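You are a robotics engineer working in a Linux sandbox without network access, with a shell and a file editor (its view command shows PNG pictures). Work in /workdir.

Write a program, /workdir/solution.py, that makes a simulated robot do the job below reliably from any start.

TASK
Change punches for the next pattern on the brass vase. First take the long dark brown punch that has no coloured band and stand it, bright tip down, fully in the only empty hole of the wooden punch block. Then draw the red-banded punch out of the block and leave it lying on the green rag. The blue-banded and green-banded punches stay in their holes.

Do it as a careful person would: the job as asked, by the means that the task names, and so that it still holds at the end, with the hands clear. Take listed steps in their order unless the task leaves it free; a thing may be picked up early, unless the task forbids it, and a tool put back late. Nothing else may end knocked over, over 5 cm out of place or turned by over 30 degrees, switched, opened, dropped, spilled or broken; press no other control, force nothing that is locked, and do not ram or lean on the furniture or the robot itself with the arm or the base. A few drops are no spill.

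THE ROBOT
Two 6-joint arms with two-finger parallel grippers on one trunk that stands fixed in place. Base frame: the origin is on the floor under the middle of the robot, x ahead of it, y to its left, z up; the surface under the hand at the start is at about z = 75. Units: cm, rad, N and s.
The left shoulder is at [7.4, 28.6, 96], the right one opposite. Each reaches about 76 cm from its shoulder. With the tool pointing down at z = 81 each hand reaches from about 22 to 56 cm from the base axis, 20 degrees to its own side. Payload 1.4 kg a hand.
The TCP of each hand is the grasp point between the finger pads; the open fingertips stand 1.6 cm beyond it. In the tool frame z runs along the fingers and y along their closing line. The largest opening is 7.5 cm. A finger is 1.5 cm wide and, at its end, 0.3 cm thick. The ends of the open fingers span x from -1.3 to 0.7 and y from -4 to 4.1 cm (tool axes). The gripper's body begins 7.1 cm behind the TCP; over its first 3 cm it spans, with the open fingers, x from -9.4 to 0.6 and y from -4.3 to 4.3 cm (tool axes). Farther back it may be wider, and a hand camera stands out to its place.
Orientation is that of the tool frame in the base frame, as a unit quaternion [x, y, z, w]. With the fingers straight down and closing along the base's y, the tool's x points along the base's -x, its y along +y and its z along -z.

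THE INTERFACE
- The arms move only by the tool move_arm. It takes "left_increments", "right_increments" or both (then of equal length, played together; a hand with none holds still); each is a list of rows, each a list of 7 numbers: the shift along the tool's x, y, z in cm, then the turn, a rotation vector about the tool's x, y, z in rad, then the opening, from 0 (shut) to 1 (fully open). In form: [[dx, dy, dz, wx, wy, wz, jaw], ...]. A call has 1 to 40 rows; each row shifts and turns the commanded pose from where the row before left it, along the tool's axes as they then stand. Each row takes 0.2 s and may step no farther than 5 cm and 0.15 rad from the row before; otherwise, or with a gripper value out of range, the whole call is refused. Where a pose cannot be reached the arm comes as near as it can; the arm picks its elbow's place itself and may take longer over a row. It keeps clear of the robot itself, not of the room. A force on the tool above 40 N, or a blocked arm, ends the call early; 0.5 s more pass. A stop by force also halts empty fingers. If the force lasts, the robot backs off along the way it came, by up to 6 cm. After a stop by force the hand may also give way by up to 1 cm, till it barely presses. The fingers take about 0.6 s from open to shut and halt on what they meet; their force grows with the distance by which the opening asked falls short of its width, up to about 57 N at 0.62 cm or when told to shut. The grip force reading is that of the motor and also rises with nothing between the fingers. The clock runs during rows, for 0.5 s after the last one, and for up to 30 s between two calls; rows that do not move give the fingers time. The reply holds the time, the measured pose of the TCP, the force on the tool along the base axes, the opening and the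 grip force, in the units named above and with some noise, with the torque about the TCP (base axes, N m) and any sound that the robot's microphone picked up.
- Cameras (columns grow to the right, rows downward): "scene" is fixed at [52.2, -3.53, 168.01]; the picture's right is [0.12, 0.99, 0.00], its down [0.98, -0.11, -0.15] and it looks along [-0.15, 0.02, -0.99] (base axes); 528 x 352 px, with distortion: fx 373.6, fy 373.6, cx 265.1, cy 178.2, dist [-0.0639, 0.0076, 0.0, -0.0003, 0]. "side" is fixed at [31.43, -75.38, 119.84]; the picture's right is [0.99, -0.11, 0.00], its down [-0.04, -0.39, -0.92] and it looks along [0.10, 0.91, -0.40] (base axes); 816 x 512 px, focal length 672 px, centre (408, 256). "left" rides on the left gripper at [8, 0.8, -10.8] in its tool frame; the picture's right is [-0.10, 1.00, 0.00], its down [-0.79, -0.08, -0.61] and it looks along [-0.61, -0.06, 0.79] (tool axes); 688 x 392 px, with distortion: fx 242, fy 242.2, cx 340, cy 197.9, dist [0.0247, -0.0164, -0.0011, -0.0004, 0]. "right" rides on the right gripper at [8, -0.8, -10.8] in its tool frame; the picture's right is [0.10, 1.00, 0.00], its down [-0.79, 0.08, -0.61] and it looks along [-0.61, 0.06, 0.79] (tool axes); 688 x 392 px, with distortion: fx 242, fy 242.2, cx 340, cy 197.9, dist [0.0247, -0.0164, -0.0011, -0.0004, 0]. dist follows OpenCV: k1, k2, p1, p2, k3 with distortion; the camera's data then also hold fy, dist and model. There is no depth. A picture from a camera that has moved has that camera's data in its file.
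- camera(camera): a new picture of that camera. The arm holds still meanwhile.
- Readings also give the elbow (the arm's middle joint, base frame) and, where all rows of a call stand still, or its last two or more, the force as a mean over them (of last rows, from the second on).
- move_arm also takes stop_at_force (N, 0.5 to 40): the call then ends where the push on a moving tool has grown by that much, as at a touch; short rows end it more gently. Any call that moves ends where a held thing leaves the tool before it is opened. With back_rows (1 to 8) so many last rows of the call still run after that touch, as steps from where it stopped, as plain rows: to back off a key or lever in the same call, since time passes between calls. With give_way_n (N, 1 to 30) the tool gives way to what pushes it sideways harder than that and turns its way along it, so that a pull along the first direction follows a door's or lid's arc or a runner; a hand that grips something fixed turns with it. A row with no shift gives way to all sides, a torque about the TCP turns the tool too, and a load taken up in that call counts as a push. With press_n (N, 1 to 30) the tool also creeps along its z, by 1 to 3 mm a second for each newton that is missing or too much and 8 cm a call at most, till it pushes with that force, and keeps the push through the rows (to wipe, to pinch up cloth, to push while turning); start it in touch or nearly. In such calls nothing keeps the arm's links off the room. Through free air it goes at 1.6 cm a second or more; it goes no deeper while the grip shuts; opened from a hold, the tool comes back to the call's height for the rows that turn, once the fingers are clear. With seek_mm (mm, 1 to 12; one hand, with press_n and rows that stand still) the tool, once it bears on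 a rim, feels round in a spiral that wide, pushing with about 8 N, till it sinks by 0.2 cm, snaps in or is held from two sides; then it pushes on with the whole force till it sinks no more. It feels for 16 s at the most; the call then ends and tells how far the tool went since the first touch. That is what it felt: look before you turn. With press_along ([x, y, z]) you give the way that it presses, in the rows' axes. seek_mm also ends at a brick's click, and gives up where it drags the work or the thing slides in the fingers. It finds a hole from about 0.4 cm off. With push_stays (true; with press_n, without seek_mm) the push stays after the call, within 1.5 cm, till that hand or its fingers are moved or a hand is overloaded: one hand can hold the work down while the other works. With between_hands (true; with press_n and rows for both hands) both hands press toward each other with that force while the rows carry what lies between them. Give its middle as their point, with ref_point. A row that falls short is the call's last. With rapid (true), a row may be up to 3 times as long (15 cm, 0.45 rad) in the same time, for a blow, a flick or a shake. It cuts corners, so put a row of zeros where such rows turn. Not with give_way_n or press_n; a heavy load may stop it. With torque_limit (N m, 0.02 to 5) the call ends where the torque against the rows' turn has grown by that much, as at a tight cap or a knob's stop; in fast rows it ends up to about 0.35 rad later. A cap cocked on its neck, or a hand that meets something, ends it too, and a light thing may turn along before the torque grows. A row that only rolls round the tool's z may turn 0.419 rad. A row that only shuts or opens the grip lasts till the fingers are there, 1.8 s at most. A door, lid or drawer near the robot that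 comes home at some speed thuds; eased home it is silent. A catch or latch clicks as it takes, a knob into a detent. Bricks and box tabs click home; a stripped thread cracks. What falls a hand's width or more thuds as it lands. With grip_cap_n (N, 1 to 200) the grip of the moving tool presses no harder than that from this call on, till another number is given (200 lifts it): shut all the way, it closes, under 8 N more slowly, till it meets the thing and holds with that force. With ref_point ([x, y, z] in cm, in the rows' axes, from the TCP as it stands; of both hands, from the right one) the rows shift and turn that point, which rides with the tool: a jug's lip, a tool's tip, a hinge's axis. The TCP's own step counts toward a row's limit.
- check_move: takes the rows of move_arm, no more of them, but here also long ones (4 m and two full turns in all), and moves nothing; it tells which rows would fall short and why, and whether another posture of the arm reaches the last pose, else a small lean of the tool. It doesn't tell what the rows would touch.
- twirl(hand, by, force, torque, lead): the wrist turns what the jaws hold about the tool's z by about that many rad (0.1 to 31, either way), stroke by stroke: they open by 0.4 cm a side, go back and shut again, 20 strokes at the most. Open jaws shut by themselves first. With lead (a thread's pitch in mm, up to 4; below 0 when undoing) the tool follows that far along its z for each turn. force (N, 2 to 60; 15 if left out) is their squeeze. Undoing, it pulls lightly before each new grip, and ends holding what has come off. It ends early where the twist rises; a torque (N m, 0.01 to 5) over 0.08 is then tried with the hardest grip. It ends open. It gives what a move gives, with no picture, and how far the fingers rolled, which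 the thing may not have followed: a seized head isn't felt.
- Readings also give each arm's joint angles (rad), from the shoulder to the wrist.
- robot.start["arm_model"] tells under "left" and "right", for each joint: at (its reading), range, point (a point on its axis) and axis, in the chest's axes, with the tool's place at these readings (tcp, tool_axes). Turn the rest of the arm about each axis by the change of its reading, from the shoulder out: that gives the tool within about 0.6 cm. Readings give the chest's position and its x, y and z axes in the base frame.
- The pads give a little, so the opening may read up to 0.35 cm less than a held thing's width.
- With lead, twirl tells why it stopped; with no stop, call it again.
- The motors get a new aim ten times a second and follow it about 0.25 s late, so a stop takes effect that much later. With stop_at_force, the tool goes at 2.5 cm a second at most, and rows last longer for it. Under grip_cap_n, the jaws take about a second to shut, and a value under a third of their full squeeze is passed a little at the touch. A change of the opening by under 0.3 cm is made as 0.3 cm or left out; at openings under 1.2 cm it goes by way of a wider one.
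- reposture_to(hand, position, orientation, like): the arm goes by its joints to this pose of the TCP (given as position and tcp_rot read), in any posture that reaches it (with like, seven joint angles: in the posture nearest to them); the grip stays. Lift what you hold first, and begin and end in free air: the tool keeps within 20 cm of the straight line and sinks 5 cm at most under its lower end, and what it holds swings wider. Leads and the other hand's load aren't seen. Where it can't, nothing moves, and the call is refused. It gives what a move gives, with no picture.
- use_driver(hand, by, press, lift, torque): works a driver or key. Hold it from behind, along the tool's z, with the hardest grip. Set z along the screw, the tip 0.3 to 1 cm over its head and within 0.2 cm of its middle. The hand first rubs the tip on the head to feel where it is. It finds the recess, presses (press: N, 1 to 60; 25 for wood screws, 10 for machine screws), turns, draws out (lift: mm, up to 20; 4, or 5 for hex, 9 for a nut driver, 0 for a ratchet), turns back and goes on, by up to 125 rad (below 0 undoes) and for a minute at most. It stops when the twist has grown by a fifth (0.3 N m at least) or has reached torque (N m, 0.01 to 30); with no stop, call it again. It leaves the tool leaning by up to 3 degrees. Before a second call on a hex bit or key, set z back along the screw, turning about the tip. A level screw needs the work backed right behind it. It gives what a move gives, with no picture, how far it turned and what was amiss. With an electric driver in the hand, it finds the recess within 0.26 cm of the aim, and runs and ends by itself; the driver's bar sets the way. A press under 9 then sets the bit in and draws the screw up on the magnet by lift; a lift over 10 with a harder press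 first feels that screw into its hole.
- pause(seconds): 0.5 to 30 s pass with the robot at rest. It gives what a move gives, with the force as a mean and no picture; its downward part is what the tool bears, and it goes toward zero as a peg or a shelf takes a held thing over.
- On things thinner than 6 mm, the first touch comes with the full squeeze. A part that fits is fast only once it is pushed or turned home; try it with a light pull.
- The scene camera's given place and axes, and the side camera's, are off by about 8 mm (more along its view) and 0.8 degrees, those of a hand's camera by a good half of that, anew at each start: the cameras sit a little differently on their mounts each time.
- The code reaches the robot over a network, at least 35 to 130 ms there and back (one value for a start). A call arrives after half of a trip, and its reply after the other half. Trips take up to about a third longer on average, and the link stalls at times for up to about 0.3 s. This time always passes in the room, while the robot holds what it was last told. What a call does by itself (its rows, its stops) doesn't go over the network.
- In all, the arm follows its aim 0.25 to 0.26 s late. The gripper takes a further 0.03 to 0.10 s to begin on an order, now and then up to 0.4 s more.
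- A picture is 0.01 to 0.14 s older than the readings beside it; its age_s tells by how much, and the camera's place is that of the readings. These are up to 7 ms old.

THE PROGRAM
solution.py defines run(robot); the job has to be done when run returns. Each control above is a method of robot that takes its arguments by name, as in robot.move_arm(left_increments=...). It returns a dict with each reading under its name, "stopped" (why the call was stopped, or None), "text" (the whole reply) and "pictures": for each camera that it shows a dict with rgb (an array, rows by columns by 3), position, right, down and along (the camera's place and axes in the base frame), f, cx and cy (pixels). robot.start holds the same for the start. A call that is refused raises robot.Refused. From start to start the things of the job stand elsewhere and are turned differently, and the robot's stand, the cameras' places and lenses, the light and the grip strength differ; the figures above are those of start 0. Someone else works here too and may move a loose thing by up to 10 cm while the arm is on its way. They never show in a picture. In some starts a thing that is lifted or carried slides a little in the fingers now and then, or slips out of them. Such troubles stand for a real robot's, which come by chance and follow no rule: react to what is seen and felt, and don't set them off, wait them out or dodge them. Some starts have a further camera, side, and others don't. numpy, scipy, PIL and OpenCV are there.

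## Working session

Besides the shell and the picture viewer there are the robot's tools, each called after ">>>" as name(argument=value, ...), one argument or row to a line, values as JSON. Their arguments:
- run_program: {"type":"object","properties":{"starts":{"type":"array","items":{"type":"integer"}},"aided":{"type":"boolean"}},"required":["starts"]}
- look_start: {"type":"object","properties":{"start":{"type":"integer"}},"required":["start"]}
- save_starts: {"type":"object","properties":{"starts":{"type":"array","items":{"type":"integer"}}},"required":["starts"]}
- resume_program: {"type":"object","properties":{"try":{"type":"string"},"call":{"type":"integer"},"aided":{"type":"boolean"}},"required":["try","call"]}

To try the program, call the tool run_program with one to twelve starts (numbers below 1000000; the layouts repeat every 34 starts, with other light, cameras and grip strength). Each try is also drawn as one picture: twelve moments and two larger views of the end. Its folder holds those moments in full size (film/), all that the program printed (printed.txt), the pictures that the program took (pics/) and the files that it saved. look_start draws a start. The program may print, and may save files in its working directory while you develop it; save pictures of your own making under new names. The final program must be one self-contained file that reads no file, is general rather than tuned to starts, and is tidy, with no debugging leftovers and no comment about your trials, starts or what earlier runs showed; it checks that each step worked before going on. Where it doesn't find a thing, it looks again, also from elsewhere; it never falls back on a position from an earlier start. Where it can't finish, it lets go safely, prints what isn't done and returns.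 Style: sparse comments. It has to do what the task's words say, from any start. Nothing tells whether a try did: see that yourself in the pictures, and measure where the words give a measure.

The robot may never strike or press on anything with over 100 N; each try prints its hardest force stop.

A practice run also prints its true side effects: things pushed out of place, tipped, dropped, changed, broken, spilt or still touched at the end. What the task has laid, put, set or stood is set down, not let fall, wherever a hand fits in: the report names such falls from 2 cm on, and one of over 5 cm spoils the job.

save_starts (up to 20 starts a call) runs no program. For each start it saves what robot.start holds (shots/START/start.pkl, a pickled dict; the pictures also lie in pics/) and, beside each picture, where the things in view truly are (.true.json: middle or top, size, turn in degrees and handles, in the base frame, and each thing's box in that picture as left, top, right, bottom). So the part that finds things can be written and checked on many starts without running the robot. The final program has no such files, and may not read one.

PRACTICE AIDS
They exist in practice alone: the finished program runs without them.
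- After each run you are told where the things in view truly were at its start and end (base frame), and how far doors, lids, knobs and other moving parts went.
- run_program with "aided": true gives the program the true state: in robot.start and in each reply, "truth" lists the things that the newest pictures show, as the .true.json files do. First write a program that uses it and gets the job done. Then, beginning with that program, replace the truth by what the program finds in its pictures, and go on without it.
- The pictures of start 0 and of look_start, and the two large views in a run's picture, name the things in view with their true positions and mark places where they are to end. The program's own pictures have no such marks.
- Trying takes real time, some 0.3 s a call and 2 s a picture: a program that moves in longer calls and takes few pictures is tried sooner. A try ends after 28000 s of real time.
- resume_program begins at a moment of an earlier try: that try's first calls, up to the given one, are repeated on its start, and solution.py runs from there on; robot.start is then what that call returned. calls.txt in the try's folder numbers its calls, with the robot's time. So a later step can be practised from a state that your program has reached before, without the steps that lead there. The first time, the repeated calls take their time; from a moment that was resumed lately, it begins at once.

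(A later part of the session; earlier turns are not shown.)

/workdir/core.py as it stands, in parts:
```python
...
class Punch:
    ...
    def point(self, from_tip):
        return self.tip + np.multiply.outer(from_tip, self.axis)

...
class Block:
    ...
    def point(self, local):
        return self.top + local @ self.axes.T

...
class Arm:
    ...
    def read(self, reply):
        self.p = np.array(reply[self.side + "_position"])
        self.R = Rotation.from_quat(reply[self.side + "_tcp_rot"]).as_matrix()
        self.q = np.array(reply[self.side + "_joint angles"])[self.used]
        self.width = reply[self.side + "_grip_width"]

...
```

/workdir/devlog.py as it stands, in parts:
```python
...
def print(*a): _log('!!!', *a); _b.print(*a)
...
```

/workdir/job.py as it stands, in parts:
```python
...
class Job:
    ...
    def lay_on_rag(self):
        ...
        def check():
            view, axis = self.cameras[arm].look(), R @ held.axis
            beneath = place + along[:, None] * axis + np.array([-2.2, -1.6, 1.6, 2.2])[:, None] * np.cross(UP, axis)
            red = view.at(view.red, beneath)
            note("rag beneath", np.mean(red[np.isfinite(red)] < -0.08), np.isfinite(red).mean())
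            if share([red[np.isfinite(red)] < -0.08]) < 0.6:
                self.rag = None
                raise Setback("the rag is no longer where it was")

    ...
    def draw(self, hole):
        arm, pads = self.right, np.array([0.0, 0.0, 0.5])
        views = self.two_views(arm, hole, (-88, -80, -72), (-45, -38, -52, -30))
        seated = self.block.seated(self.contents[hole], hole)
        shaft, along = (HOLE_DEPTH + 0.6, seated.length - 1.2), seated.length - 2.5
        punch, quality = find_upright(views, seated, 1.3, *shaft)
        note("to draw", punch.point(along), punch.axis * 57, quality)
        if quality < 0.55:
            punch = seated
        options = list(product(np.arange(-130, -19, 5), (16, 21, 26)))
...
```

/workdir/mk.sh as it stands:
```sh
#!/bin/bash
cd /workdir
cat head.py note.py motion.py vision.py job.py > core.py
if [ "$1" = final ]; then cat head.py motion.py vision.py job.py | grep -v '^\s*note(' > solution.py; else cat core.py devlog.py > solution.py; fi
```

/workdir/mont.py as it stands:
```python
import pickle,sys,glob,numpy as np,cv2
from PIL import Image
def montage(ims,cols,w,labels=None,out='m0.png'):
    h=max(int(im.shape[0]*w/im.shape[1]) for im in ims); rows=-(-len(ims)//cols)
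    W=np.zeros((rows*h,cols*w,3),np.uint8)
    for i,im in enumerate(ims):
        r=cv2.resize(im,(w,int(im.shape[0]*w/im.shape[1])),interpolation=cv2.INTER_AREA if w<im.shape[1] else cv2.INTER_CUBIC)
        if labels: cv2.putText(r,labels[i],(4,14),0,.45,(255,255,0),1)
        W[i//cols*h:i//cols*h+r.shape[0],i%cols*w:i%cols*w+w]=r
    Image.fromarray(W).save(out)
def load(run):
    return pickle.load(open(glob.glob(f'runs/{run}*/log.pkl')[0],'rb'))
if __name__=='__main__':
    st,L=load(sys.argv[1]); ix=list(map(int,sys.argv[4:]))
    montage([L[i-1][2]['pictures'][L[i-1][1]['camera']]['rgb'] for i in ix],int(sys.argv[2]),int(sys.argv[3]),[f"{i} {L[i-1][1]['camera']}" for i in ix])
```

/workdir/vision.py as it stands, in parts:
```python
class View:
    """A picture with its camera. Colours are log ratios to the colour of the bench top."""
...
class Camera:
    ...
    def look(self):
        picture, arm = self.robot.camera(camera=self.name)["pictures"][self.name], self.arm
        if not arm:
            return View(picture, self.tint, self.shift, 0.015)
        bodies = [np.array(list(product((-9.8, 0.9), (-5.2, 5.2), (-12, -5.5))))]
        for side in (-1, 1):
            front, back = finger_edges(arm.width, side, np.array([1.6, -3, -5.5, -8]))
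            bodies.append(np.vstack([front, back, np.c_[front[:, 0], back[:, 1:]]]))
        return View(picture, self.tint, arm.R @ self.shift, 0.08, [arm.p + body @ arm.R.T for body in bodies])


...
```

View /workdir/runs/008_start6/film.png

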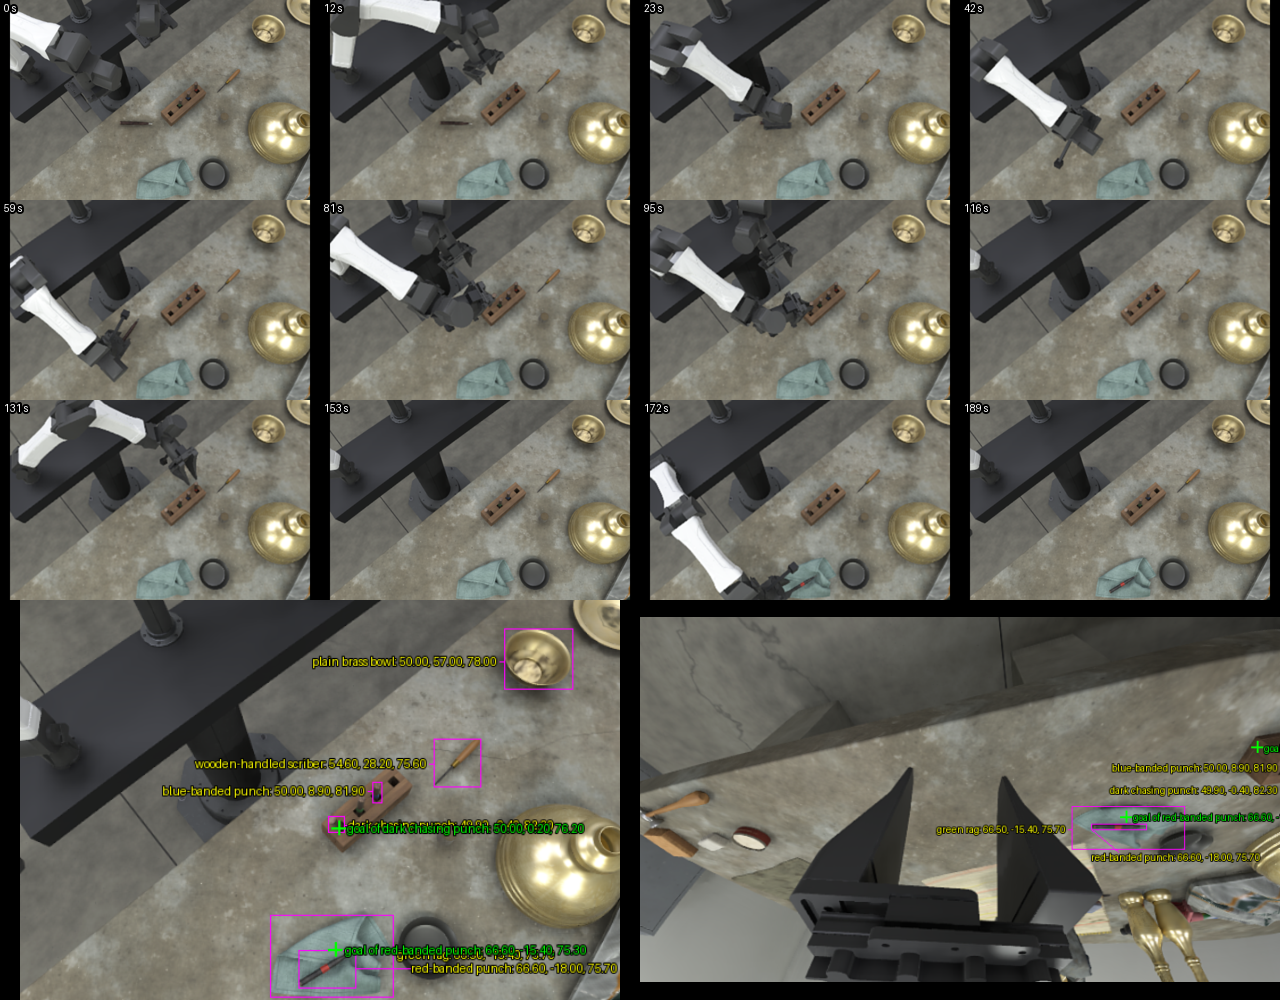

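```bash
cd /workdir; grep -v "route\|nudge<sink" runs/008_start6/trace.txt | cut -c1-175
```

```text
   #1 r travel<park<take_overview<locate_block n=11 t=3.1 [26.11, -45.2, 99.92] F[5.0, -2.2, 3.0] w=7.49
   #2 l travel<park<take_overview<locate_block n=13 t=6.3 [26.13, 42.14, 100.04] F[3.3, 1.2, 3.4] w=7.49
   #3 camera scene take_overview<locate_block<survey dark[43.1, -11.3, 75.6] 47 0 red-[49.6, 13.3, 81.9] 45 95
      . block 0.97
      . scene block [50.94  6.52 80.94] 89.95
   #4 r travel<watch<see_block<survey n=26 t=12.3 [40.81, 5.43, 92.1] F[-4.4, -7.4, -1.9] w=5.51
   #5 camera right watch<see_block<survey dark[43.1, -11.3, 75.6] 47 0 red-[49.6, 13.3, 81.9] 45 95 wood[50.0, 7.0, 77.7] -90 0
      . block 0.89
      . hole [1.55 0.01] empty
      . hole [1.49 0.47] green
      . hole [1.58 0.88] blue
      . hole [1.24 0.8 ] red
      . right sees block [49.84  7.17 80.5 ] 91.40 raw [49.85  8.08 80.91] tilt [-0.26 -3.46]
      . bar 0.38 [ 42.52 -11.84  75.6 ] [0.15 0.05] False
      . fits [ 0.9  -0.25  0.98  0.36]
      . located [ 43.   -11.14  75.6 ] 47.86
      . grasp Grasp(flip=0, lean=-12, along=7, opening=3.8) 2.74
   #6 r travel<pick n=9 t=15.2 [42.43, -11.52, 85.49] F[-4.6, -1.1, -0.1] w=3.8
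   #7 camera right pick dark[43.1, -11.3, 75.6] 47 0 red-[49.6, 13.3, 81.9] 45 95 wood[50.0, 7.0, 77.7] -90 0
      . bar 0.45 [ 42.73 -10.45  75.6 ] [0.16 0.05] False
      . fits [ 0.75 -0.27  1.    0.37]
      . close look [ 43.32 -10.08  75.6 ] 47.56
      . grasp Grasp(flip=0, lean=-24, along=7, opening=3.8) 4.15
   #8 r nudge<servo<pick n=7 t=17.5 [42.72, -11.06, 79.43] F[5.7, 3.3, -1.7] w=3.8
   #9 camera right pick dark[43.1, -11.3, 75.6] 47 0 red-[49.6, 13.3, 81.9] 45 95 wood[50.0, 7.0, 77.7] -90 0
      . low look [ 43.69 -10.04  75.68] 47.76 1.00
   #10 r nudge<servo<pick n=2 t=18.5 [42.99, -10.95, 78.78] F[0.5, -0.5, 2.4] w=3.8
   #16 r relax<sink<pick n=1 t=24.0 [42.85, -10.95, 77.03] F[-2.5, 0.0, 1.6] w=3.8
   #17 r set_opening<grip<pick n=1 t=25.1 [42.87, -10.98, 77.03] F[0.5, 0.8, 0.8] w=1.12
   #18 r relax<grip<pick n=1 t=25.9 [42.86, -10.96, 77.04] F[-0.6, -0.3, -0.1] w=1.12
   #19 r nudge<pick n=4 t=27.2 [42.37, -11.18, 79.19] F[0.2, -0.4, -4.9] w=1.12
      . insertion -100 -inf
      . lay aside [ 43.84 -13.83  75.6 ] 105.00 6.87
   #20 r travel<set_down<lay_aside n=14 t=31.0 [44.21, -15.02, 83.79] F[-2.2, -0.2, -0.1] w=1.12
   #21 r nudge<servo<set_down<lay_aside n=5 t=32.6 [43.93, -15.06, 79.21] F[2.6, 2.2, 0.8] w=1.12
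   #28 r relax<sink<set_down<lay_aside n=1 t=39.1 [44.06, -15.06, 76.94] F[0.1, 0.3, 0.3] w=1.12
   #29 r set_opening<release<set_down<lay_aside n=1 t=40.0 [43.6, -15.16, 76.97] F[1.2, 1.2, 1.2] w=2.91
   #30 r nudge<release<set_down<lay_aside n=7 t=42.0 [44.48, -17.35, 81.54] F[0.1, 1.6, -2.0] w=2.94
   #31 r travel<park<take_overview<locate_block n=18 t=46.2 [26.33, -45.17, 100.04] F[2.9, -1.3, 1.9] w=2.94
   #32 camera scene take_overview<locate_block<survey dark[44.0, -15.2, 75.6] 105 0 red-[49.6, 13.3, 81.9] 45 95
      . block 0.97
      . scene block [49.85  7.17 80.96] 89.93
   #33 r travel<watch<see_block<survey n=26 t=52.4 [39.7, 6.28, 92.04] F[-3.6, -6.6, -0.4] w=5.54
   #34 camera right watch<see_block<survey dark[44.0, -15.2, 75.6] 105 0 red-[49.6, 13.3, 81.9] 45 95 wood[50.0, 7.0, 77.7] -90 0
      . block 0.88
      . hole [1.48 0.01] empty
      . hole [1.57 0.48] green
      . hole [1.67 0.92] blue
      . hole [1.33 0.86] red
      . right sees block [49.78  7.27 80.5 ] 91.40 raw [49.75  8.2  80.82] tilt [ 0.03 -3.38]
      . bar 0.41 [ 44.12 -15.62  75.6 ] [0.17 0.06] False
      . fits [ 0.9  -0.36  1.    0.45]
      . located [ 43.77 -14.91  75.6 ] 104.97
      . grasp Grasp(flip=180, lean=18, along=9.3, opening=3.8) 14.06
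   #35 r travel<pick n=15 t=56.5 [44.89, -18.12, 85.41] F[-0.3, -0.5, 1.3] w=3.82
   #36 camera right pick dark[44.0, -15.2, 75.6] 105 0 red-[49.6, 13.3, 81.9] 45 95 wood[50.0, 7.0, 77.7] -90 0
      . bar 0.43 [ 44.22 -15.3   75.6 ] [0.17 0.06] False
      . fits [ 0.73 -0.07  1.    0.12]
      . close look [ 44.19 -14.66  75.6 ] 104.44
      . grasp Grasp(flip=180, lean=18, along=9.3, opening=3.8) 13.67
   #37 r nudge<servo<pick n=6 t=58.6 [45.0, -17.96, 79.53] F[-1.4, 0.0, 0.7] w=3.82
   #38 camera right pick dark[44.0, -15.2, 75.6] 105 0 red-[49.6, 13.3, 81.9] 45 95 wood[50.0, 7.0, 77.7] -90 0
      . low look [ 44.03 -14.81  75.69] 104.67 1.00
   #39 r nudge<servo<pick n=2 t=59.6 [44.92, -18.1, 78.6] F[-0.4, 0.1, 1.6] w=3.82
   #45 r relax<sink<pick n=1 t=65.2 [44.93, -18.08, 77.12] F[1.4, -0.4, 0.1] w=3.82
   #46 r set_opening<grip<pick n=1 t=66.3 [45.04, -18.09, 77.08] F[-0.3, -0.4, 1.1] w=1.2
   #47 r relax<grip<pick n=1 t=67.1 [45.02, -18.09, 77.07] F[-2.9, 0.9, 0.7] w=1.2
   #48 r nudge<pick n=3 t=68.2 [44.45, -18.28, 79.05] F[-1.9, -0.5, -2.0] w=1.2
      . insertion -10 2.90
   #49 r travel<insert n=30 t=74.8 [49.66, -0.77, 97.64] F[2.5, 0.3, -0.2] w=1.2
   #50 l travel<watch<see_block<two_views n=16 t=78.7 [43.95, 8.64, 92.41] F[-1.9, 1.1, 1.5] w=5.51
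   #51 camera left watch<see_block<two_views dark[49.9, 0.1, 93.6] -137 85 red-[49.6, 13.3, 81.9] 45 95 wood[50.0, 7.0, 77.7] -90 0
      . block 0.84
      . left sees block [49.91  6.59 80.5 ] 91.70 raw [50.14  6.02 81.1 ] tilt [-0.83  3.75]
   #52 l travel<watch<see_block<two_views n=9 t=81.2 [34.75, -0.67, 95.15] F[-1.6, 6.5, -1.7] w=5.51
   #53 camera left watch<see_block<two_views dark[49.9, 0.1, 93.6] -137 85 red-[49.6, 13.3, 81.9] 45 95 wood[50.0, 7.0, 77.7] -90 0
      . block 0.88
      . upright 0.53 [-0.08 -0.05  0.01] [0.09 0.05 0.99]
      . upright 0.53 [ 0.   -0.19  0.21] [0.05 0.07 1.  ]
      . held [ 0.09  0.23 -0.4 ] off hole [-0.59 -0.45  7.05] [ 4.08  4.63 56.67] 1.00
      . block by hand [49.73  6.56 80.5 ] held [9.45 0.14 3.55] [-55.02  -0.82 -14.86]
   #54 r nudge<servo<insert n=3 t=82.7 [49.49, -1.07, 97.82] F[5.5, 2.3, -0.7] w=1.2
   #55 r nudge<servo<insert n=8 t=84.8 [49.55, -1.13, 92.1] F[0.1, 0.6, 1.8] w=1.2
   #56 r nudge<servo<insert n=1 t=85.6 [49.42, -1.11, 91.61] F[-3.9, -0.4, -1.4] w=1.2
   #57 l travel<watch<see_block<two_views n=13 t=88.8 [43.76, 7.64, 92.48] F[0.1, 0.3, 2.3] w=5.51
   #58 camera left watch<see_block<two_views dark[50.0, 0.1, 87.7] 118 91 red-[49.6, 13.3, 81.9] 45 95 wood[50.0, 7.0, 77.7] -90 0
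      . block 0.85
      . left sees block [49.92  6.76 80.5 ] 91.90 raw [50.12  6.21 81.06] tilt [-0.83  3.81]
   #59 l travel<watch<see_block<two_views n=13 t=92.4 [35.02, -0.53, 95.49] F[-1.6, 4.0, -0.1] w=5.51
   #60 camera left watch<see_block<two_views dark[50.0, 0.1, 87.7] 117 91 red-[49.6, 13.3, 81.9] 45 95 wood[50.0, 7.0, 77.7] -90 0
      . block 0.88
      . upright 0.53 [0.  0.  0.4] [0. 0. 1.]
      . upright 0.49 [ 0.   -0.02  0.4 ] [ 0.   -0.05  1.  ]
      . held [-0.04 -0.06 -0.05] off hole [-0.08 -0.02  1.  ] [ 0.1   0.09 57.  ] 0.94
      . block by hand [49.68  6.59 80.5 ] held [9.5  0.13 3.56] [-55.04  -0.74 -14.81]
   #72 r relax<sink<insert n=1 t=104.2 [49.6, -1.0, 86.33] F[0.4, 0.2, -0.9] w=1.2
      . depth 4.26
   #73 r set_opening<release<insert n=1 t=105.1 [49.59, -0.99, 86.33] F[-0.9, 0.0, 0.5] w=2.91
   #74 r nudge<release<insert n=7 t=107.1 [48.43, -6.8, 86.84] F[3.8, 1.6, -2.4] w=2.91
   #75 r travel<park<take_overview<locate_block n=20 t=111.7 [26.11, -44.79, 99.58] F[1.8, -0.2, -0.3] w=2.91
   #76 l travel<park<take_overview<locate_block n=21 t=116.5 [26.17, 42.2, 99.95] F[0.6, -0.3, 0.4] w=5.51
   #77 camera scene take_overview<locate_block<survey dark[49.9, -0.4, 82.3] 74 104 red-[49.6, 13.3, 81.9] 45 95
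      . block 0.96
      . scene block [49.78  7.27 80.96] 89.90
   #78 r travel<watch<see_block<survey n=26 t=122.6 [39.79, 6.16, 91.84] F[-0.2, 0.6, -0.3] w=5.51
   #79 camera right watch<see_block<survey dark[49.9, -0.4, 82.3] 74 104 red-[49.6, 13.3, 81.9] 45 95 wood[50.0, 7.0, 77.7] -90 0
      . block 0.87
      . hole [1.62 1.29] dark
      . hole [1.59 0.41] green
      . hole [1.61 0.91] blue
      . hole [1.32 0.85] red
      . right sees block [49.87  7.13 80.5 ] 91.20 raw [49.89  8.   80.86] tilt [-0.24 -3.36]
      . upright 0.51 [-0.2  -1.14 -0.32] [-0.04 -0.26  0.96]
      . head [-8.69  0.52  7.4 ] 0.88
   #80 r travel<watch<see_block<two_views n=3 t=124.0 [39.97, 13.49, 92.09] F[-5.0, -10.6, -2.1] w=5.51
   #81 camera right watch<see_block<two_views dark[49.9, -0.4, 82.3] 74 104 red-[49.6, 13.3, 81.9] 45 95 wood[50.0, 7.0, 77.7] -90 0
      . block 0.86
      . right sees block [49.89  7.53 80.5 ] 90.30 raw [49.81  8.18 80.53] tilt [ 0.65 -2.9 ]
   #82 r travel<watch<see_block<two_views n=7 t=126.2 [42.88, 7.18, 91.28] F[4.1, 4.7, -0.1] w=5.51
   #83 camera right watch<see_block<two_views dark[49.9, -0.4, 82.3] 74 104 red-[49.6, 13.3, 81.9] 45 95 wood[50.0, 7.0, 77.7] -90 0
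      . block 0.83
      . upright 0.49 [ 0.03 -0.38 -0.23] [ 0.01 -0.08  1.  ]
      . upright 0.52 [ 0.02 -0.02 -1.  ] [-0.02  0.02  1.  ]
      . to draw [49.29 13.65 85.18] [-3.92 -4.91 56.65] 0.94
      . draw ((-90), 16) 0.92
   #84 r travel<draw n=10 t=129.3 [42.65, 13.78, 87.7] F[-0.7, -1.6, 0.6] w=3.3
   #85 camera right draw dark[49.9, -0.4, 82.3] 74 104 red-[49.6, 13.3, 81.9] 45 95 wood[50.0, 7.0, 77.7] -90 0
      . upright 0.53 [-0.01  0.31 -0.06] [-0.07 -0.14  0.99]
      . standing 0.19 [-0.46 -7.14 56.55] 1.00 red
   #86 r nudge<servo<draw n=4 t=130.8 [46.05, 13.66, 86.05] F[-2.8, -4.5, 1.4] w=3.3
   #87 camera right draw dark[49.9, -0.4, 82.3] 74 104 red-[49.6, 13.3, 81.9] 45 95 wood[50.0, 7.0, 77.7] -90 0
      . upright 0.51 [ 0.01 -0.1  -0.01] [-0.07 -0.11  0.99]
      . standing -0.18 [ 0.45 -7.08 56.56] 1.00 red
   #88 r nudge<servo<draw n=3 t=132.1 [48.79, 13.7, 85.34] F[-5.1, -6.6, 3.6] w=3.3
   #89 r nudge<servo<draw n=1 t=132.9 [48.75, 14.3, 85.31] F[-2.2, -4.0, -0.6] w=3.3
   #90 r set_opening<grip<draw n=1 t=134.0 [48.72, 14.29, 85.27] F[-2.5, -4.2, 0.3] w=1.12
   #91 r relax<grip<draw n=1 t=134.8 [48.78, 14.25, 85.3] F[-0.3, -0.1, -0.7] w=1.12
   #92 r nudge<lift<draw n=2 t=135.7 [48.82, 14.18, 85.5] F[2.3, 2.3, -3.0] w=1.12
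   #93 r nudge<lift<draw n=3 t=136.9 [48.71, 14.17, 88.18] F[4.6, 7.3, -2.0] w=1.12
   #94 r nudge<lift<draw n=2 t=137.9 [48.78, 14.01, 88.93] F[-1.6, -2.8, -3.0] w=1.12
   #95 r nudge<lift<draw n=2 t=138.8 [48.71, 14.38, 90.83] F[-0.5, -3.3, -3.0] w=1.12
   #96 r nudge<lift<draw n=2 t=139.8 [48.8, 14.3, 92.1] F[1.2, 2.0, -3.5] w=1.12
      . lay on rag ((3.0, [66.5, -17.5, 76.5], 80), 12) 17.44
   #97 r travel<set_down<lay_on_rag n=30 t=147.0 [65.37, -20.81, 83.62] F[-4.8, 0.6, 0.9] w=1.12
   #98 camera right check<set_down<lay_on_rag dark[49.9, -0.4, 82.3] 74 104 red-[65.6, -18.0, 82.6] 79 101 wood[50.0, 7.0, 77.7] -90 0
      . rag beneath 0.58 0.92
!!! Setback: the rag is no longer where it was.
   #99 r travel<park<take_overview<lay_on_rag n=28 t=153.3 [26.26, -44.97, 99.71] F[2.6, -0.9, 2.0] w=1.12
   #100 camera scene take_overview<lay_on_rag dark[49.9, -0.4, 82.3] 74 104 red-[24.1, -43.9, 98.0] 160 90
      . lay on rag ((3.0, [66.5, -17.5, 76.5], 80), 12) 17.44
   #101 r travel<set_down<lay_on_rag n=28 t=160.2 [65.34, -21.06, 83.61] F[-5.7, -0.5, 0.4] w=1.12
   #102 camera right check<set_down<lay_on_rag dark[49.9, -0.4, 82.3] 74 104 red-[65.6, -18.5, 82.5] 79 101 wood[50.0, 7.0, 77.7] -90 0
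      . rag beneath 0.61 0.92
   #103 r nudge<servo<set_down<lay_on_rag n=4 t=161.7 [65.82, -20.86, 80.06] F[2.9, -0.3, -0.5] w=1.12
   #109 r relax<sink<set_down<lay_on_rag n=1 t=167.9 [66.14, -20.57, 77.6] F[-10.8, 0.6, 2.0] w=1.12
   #110 r set_opening<release<set_down<lay_on_rag n=1 t=169.7 [66.28, -20.58, 77.78] F[-3.7, -0.6, 0.0] w=2.94
   #111 r nudge<release<set_down<lay_on_rag n=7 t=171.7 [64.33, -22.64, 82.56] F[-1.3, 0.9, -0.7] w=2.94
   #112 r travel<park<take_overview<locate_block n=18 t=175.9 [26.34, -45.0, 100.11] F[3.7, -1.8, 2.3] w=2.94
   #113 camera scene take_overview<locate_block<survey dark[49.9, -0.4, 82.3] 74 104 red-[66.6, -18.0, 75.7] 79 89
      . block 0.99
      . scene block [49.85  7.12 81.01] 90.11
   #114 r travel<watch<see_block<survey n=26 t=182.1 [39.75, 5.98, 92.05] F[1.7, 3.8, 1.0] w=5.54
   #115 camera right watch<see_block<survey dark[49.9, -0.4, 82.3] 74 104 red-[66.6, -18.0, 75.7] 79 89 wood[50.0, 7.0, 77.7] -90 0
      . block 0.90
      . hole [1.65 1.27] dark
      . hole [1.6  0.45] green
      . hole [1.57 0.85] blue
      . hole [1.64 0.03] empty
      . right sees block [49.83  7.32 80.5 ] 91.60 raw [49.88  8.26 80.98] tilt [-0.46 -3.52]
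      . upright 0.51 [-0.16 -1.08 -0.54] [-0.04 -0.29  0.96]
      . head [-8.73  0.47  7.4 ] 0.96
      . bar 0.30 [ 66.86 -18.47  75.6 ] [-0.03  0.09] True
      . fits [ 0.88 -0.08  0.96  0.13]
      . located [ 66.76 -17.86  75.6 ] 79.02
      . on rag [5.46 6.04 6.22 6.11 5.67 5.19 4.85 4.43 3.89 3.35 2.65 1.95]
   #116 r travel<park<works n=26 t=188.7 [26.21, -45.1, 100.03] F[5.3, -2.4, 2.9] w=5.54
!!! The punches are changed.
```

```bash
cd /workdir && grep -h "rag beneath\|depth\|lay on rag\|on rag\|to draw\|standing\| held \[.*off" runs/008_*/trace.txt | cut -c1-160; for s in 14 3 0; do grep "check<" runs/008_start$s/trace.txt | cut -c1-30; done; python3 mont.py 008_start6 2 900 98 102 85 87
```

```text
      . held [0.34 0.14 0.37] off hole [-0.31  0.13  8.35] [ 3.05 -0.63 56.91] 1.00
      . held [-0.36 -0.25 -0.25] off hole [ 0.59 -0.04  1.16] [-0.92 -0.35 56.99] 0.96
      . held [ 0.03  0.02 -0.02] off hole [0.03 0.02 1.24] [-0.04 -0.1  57.  ] 0.96
      . depth 4.28
      . to draw [44.93 13.62 85.2 ] [-3.27 -4.51 56.73] 0.79
      . standing -0.31 [-0.26 -4.72 56.8 ] 0.92 red
      . standing 0.25 [ 0.87 -4.38 56.82] 0.94 red
      . lay on rag ((3.0, [62.0, -16.5, 76.5], 70), 0) 17.49
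      . rag beneath 1.00 0.81
      . on rag [4.13 4.82 5.51 5.63 5.42 5.06 4.88 4.58 4.26 4.12 3.75 3.36]
      . held [ 1.12  0.47 -0.35] off hole [-0.58  0.74  8.64] [ 1.26 -3.52 56.88] 1.00
      . held [-0.17 -0.32 -0.56] off hole [ 0.31 -0.11  0.69] [-0.22  0.32 57.  ] 0.96
      . held [0.06 0.1  0.27] off hole [0.04 0.29 1.94] [ 0.38 -0.6  57.  ] 0.98
      . depth 3.96
      . to draw [49.41 18.73 85.22] [-3.27 -4.17 56.75] 0.77
      . standing -0.15 [-0.07 -4.64 56.81] 0.94 red
      . standing -0.13 [ 1.14 -4.26 56.83] 0.94 red
      . lay on rag ((3.0, [65.5, -12.0, 76.5], 80), 12) 16.29
      . rag beneath 0.61 0.92
      . on rag [5.54 5.73 5.92 5.7  5.4  5.08 4.8  4.23 3.54 2.99 2.68 2.25]
      . held [-0.38  0.68  0.62] off hole [-0.71 -0.6   9.72] [ 3.01 -0.16 56.92] 1.00
      . held [-0.09 -0.08 -0.24] off hole [ 0.14 -0.08  1.07] [ 0.17 -0.23 57.  ] 0.92
      . depth 4.30
      . to draw [44.7  12.98 85.19] [-3.51 -4.59 56.71] 0.83
      . standing -0.20 [-0.68 -0.84 56.99] 0.92 red
      . standing 0.07 [ 0.63 -0.36 57.  ] 1.00 red
      . lay on rag ((3.0, [62.0, -17.0, 76.5], 80), 0) 16.86
      . rag beneath 1.00 0.81
      . on rag [1.29 1.15 1.26 1.89 2.72 3.61 4.26 4.51 4.91 5.34 5.48 4.97]
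      . held [ 0.09  0.23 -0.4 ] off hole [-0.59 -0.45  7.05] [ 4.08  4.63 56.67] 1.00
      . held [-0.04 -0.06 -0.05] off hole [-0.08 -0.02  1.  ] [ 0.1   0.09 57.  ] 0.94
      . depth 4.26
      . to draw [49.29 13.65 85.18] [-3.92 -4.91 56.65] 0.94
      . standing 0.19 [-0.46 -7.14 56.55] 1.00 red
      . standing -0.18 [ 0.45 -7.08 56.56] 1.00 red
      . lay on rag ((3.0, [66.5, -17.5, 76.5], 80), 12) 17.44
      . rag beneath 0.58 0.92
      . lay on rag ((3.0, [66.5, -17.5, 76.5], 80), 12) 17.44
      . rag beneath 0.61 0.92
      . on rag [5.46 6.04 6.22 6.11 5.67 5.19 4.85 4.43 3.89 3.35 2.65 1.95]
   #78 camera right check<set_
   #99 camera right check<set_
   #77 camera right check<set_
```

View /workdir/m0.png

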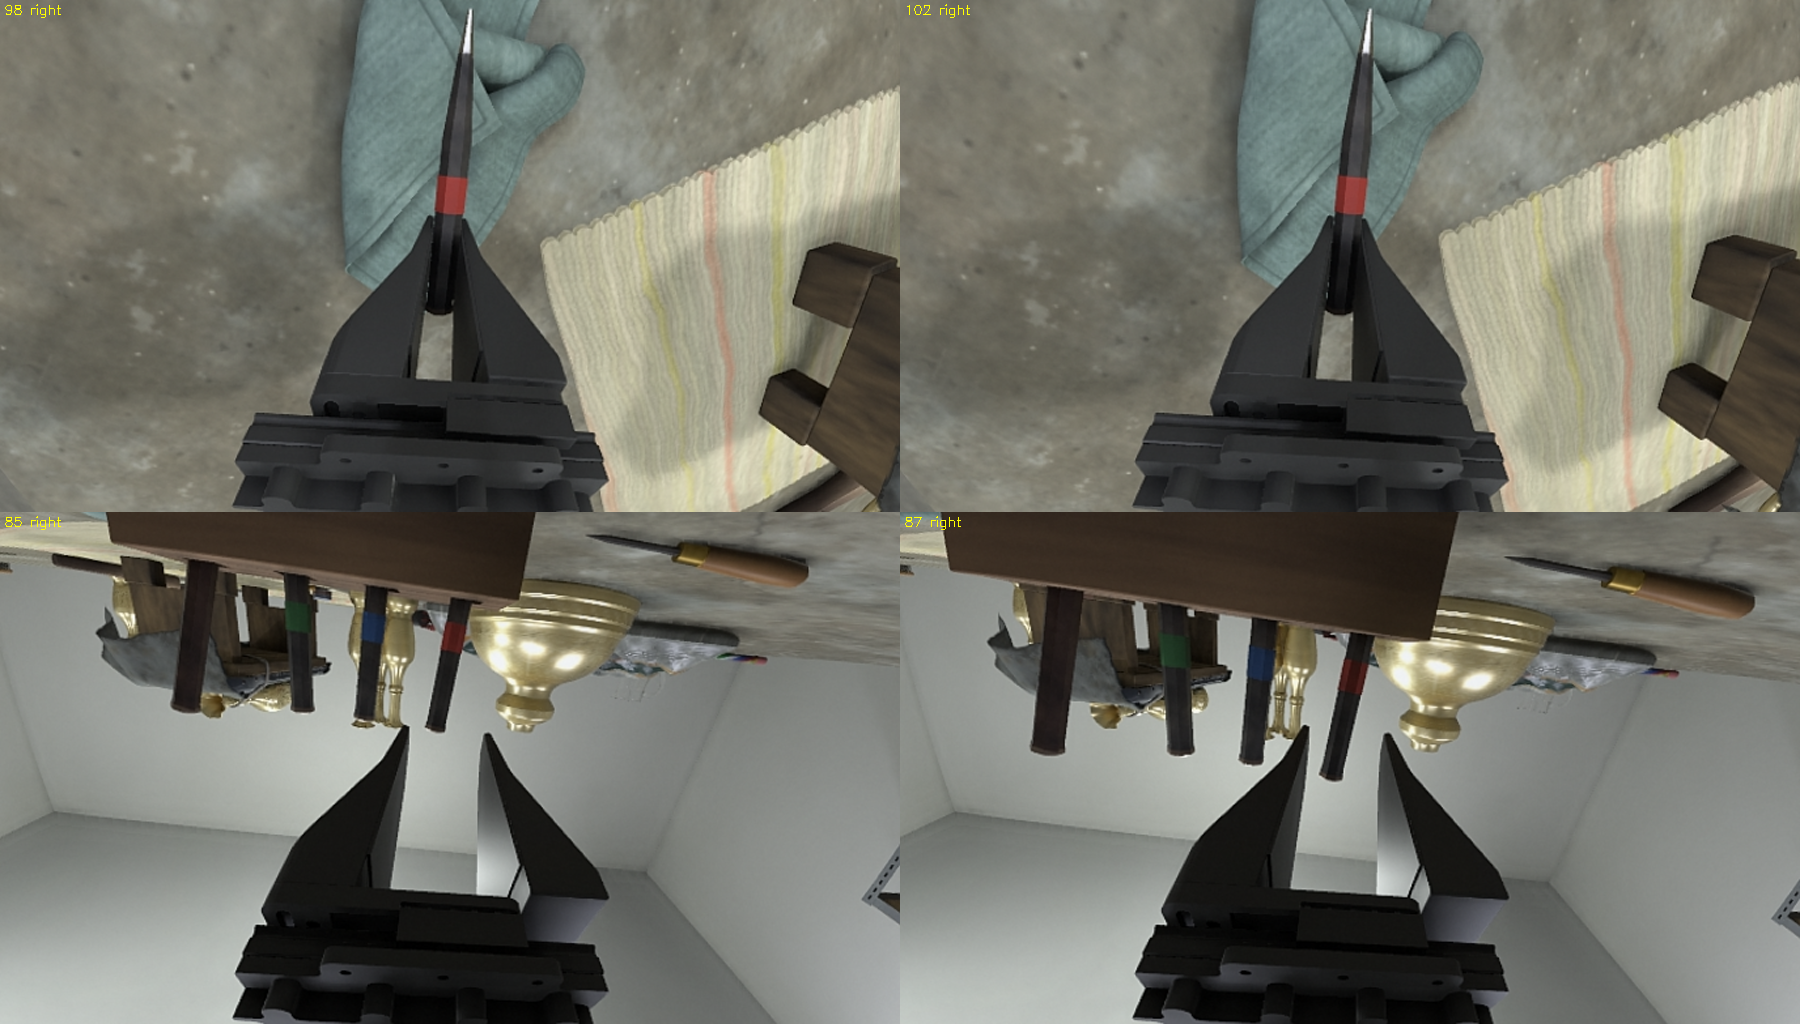

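```bash
cd /workdir && python3 - <<'E'
s=open('vision.py').read()
s=s.replace('''        return View(picture, self.tint, arm.R @ self.shift, 0.08''','''        if arm.held:
            ends = arm.held.point(np.array([0, arm.held.length]))
            bodies.append(np.vstack([ends + offset for offset in 0.8 * np.r_[np.eye(3), -np.eye(3)]]))
        return View(picture, self.tint, arm.R @ self.shift, 0.08''')
open('vision.py','w').write(s)
s=open('job.py').read()
s=s.replace("np.array([0.0, 0.0, 0.5])","np.array([0.0, 0.0, 0.2])")
s=s.replace("np.array([-2.2, -1.6, 1.6, 2.2])[:, None]","np.linspace(-2.5, 2.5, 9)[:, None]")
open('job.py','w').write(s)
E
./mk.sh
cat > sm.py <<'E'
# summary of runs: python3 sm.py 009
import sys,glob,re,pickle,numpy as np
for d in sorted(glob.glob(f'runs/{sys.argv[1]}*')):
    try: T=open(d+'/trace.txt').read().split('\n')
    except: print(d,'no trace'); continue
    out=[]
    for l in T:
        if l.startswith('!!!'): out.append(l[4:70])
        elif 'ODD' in l: out.append('ODD'+l.split('ODD')[1][:90]+'@'+l.split()[0])
        elif '. depth' in l: out.append('d='+l.split()[-1])
        elif 'lay aside' in l: out.append('aside')
        elif 'rag beneath' in l: out.append('rb='+l.split()[3])
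        elif '. held [' in l: out.append('h'+l.split()[-1])
    print(d[5:],' | '.join(out))
E
```

```text
(no output)
```

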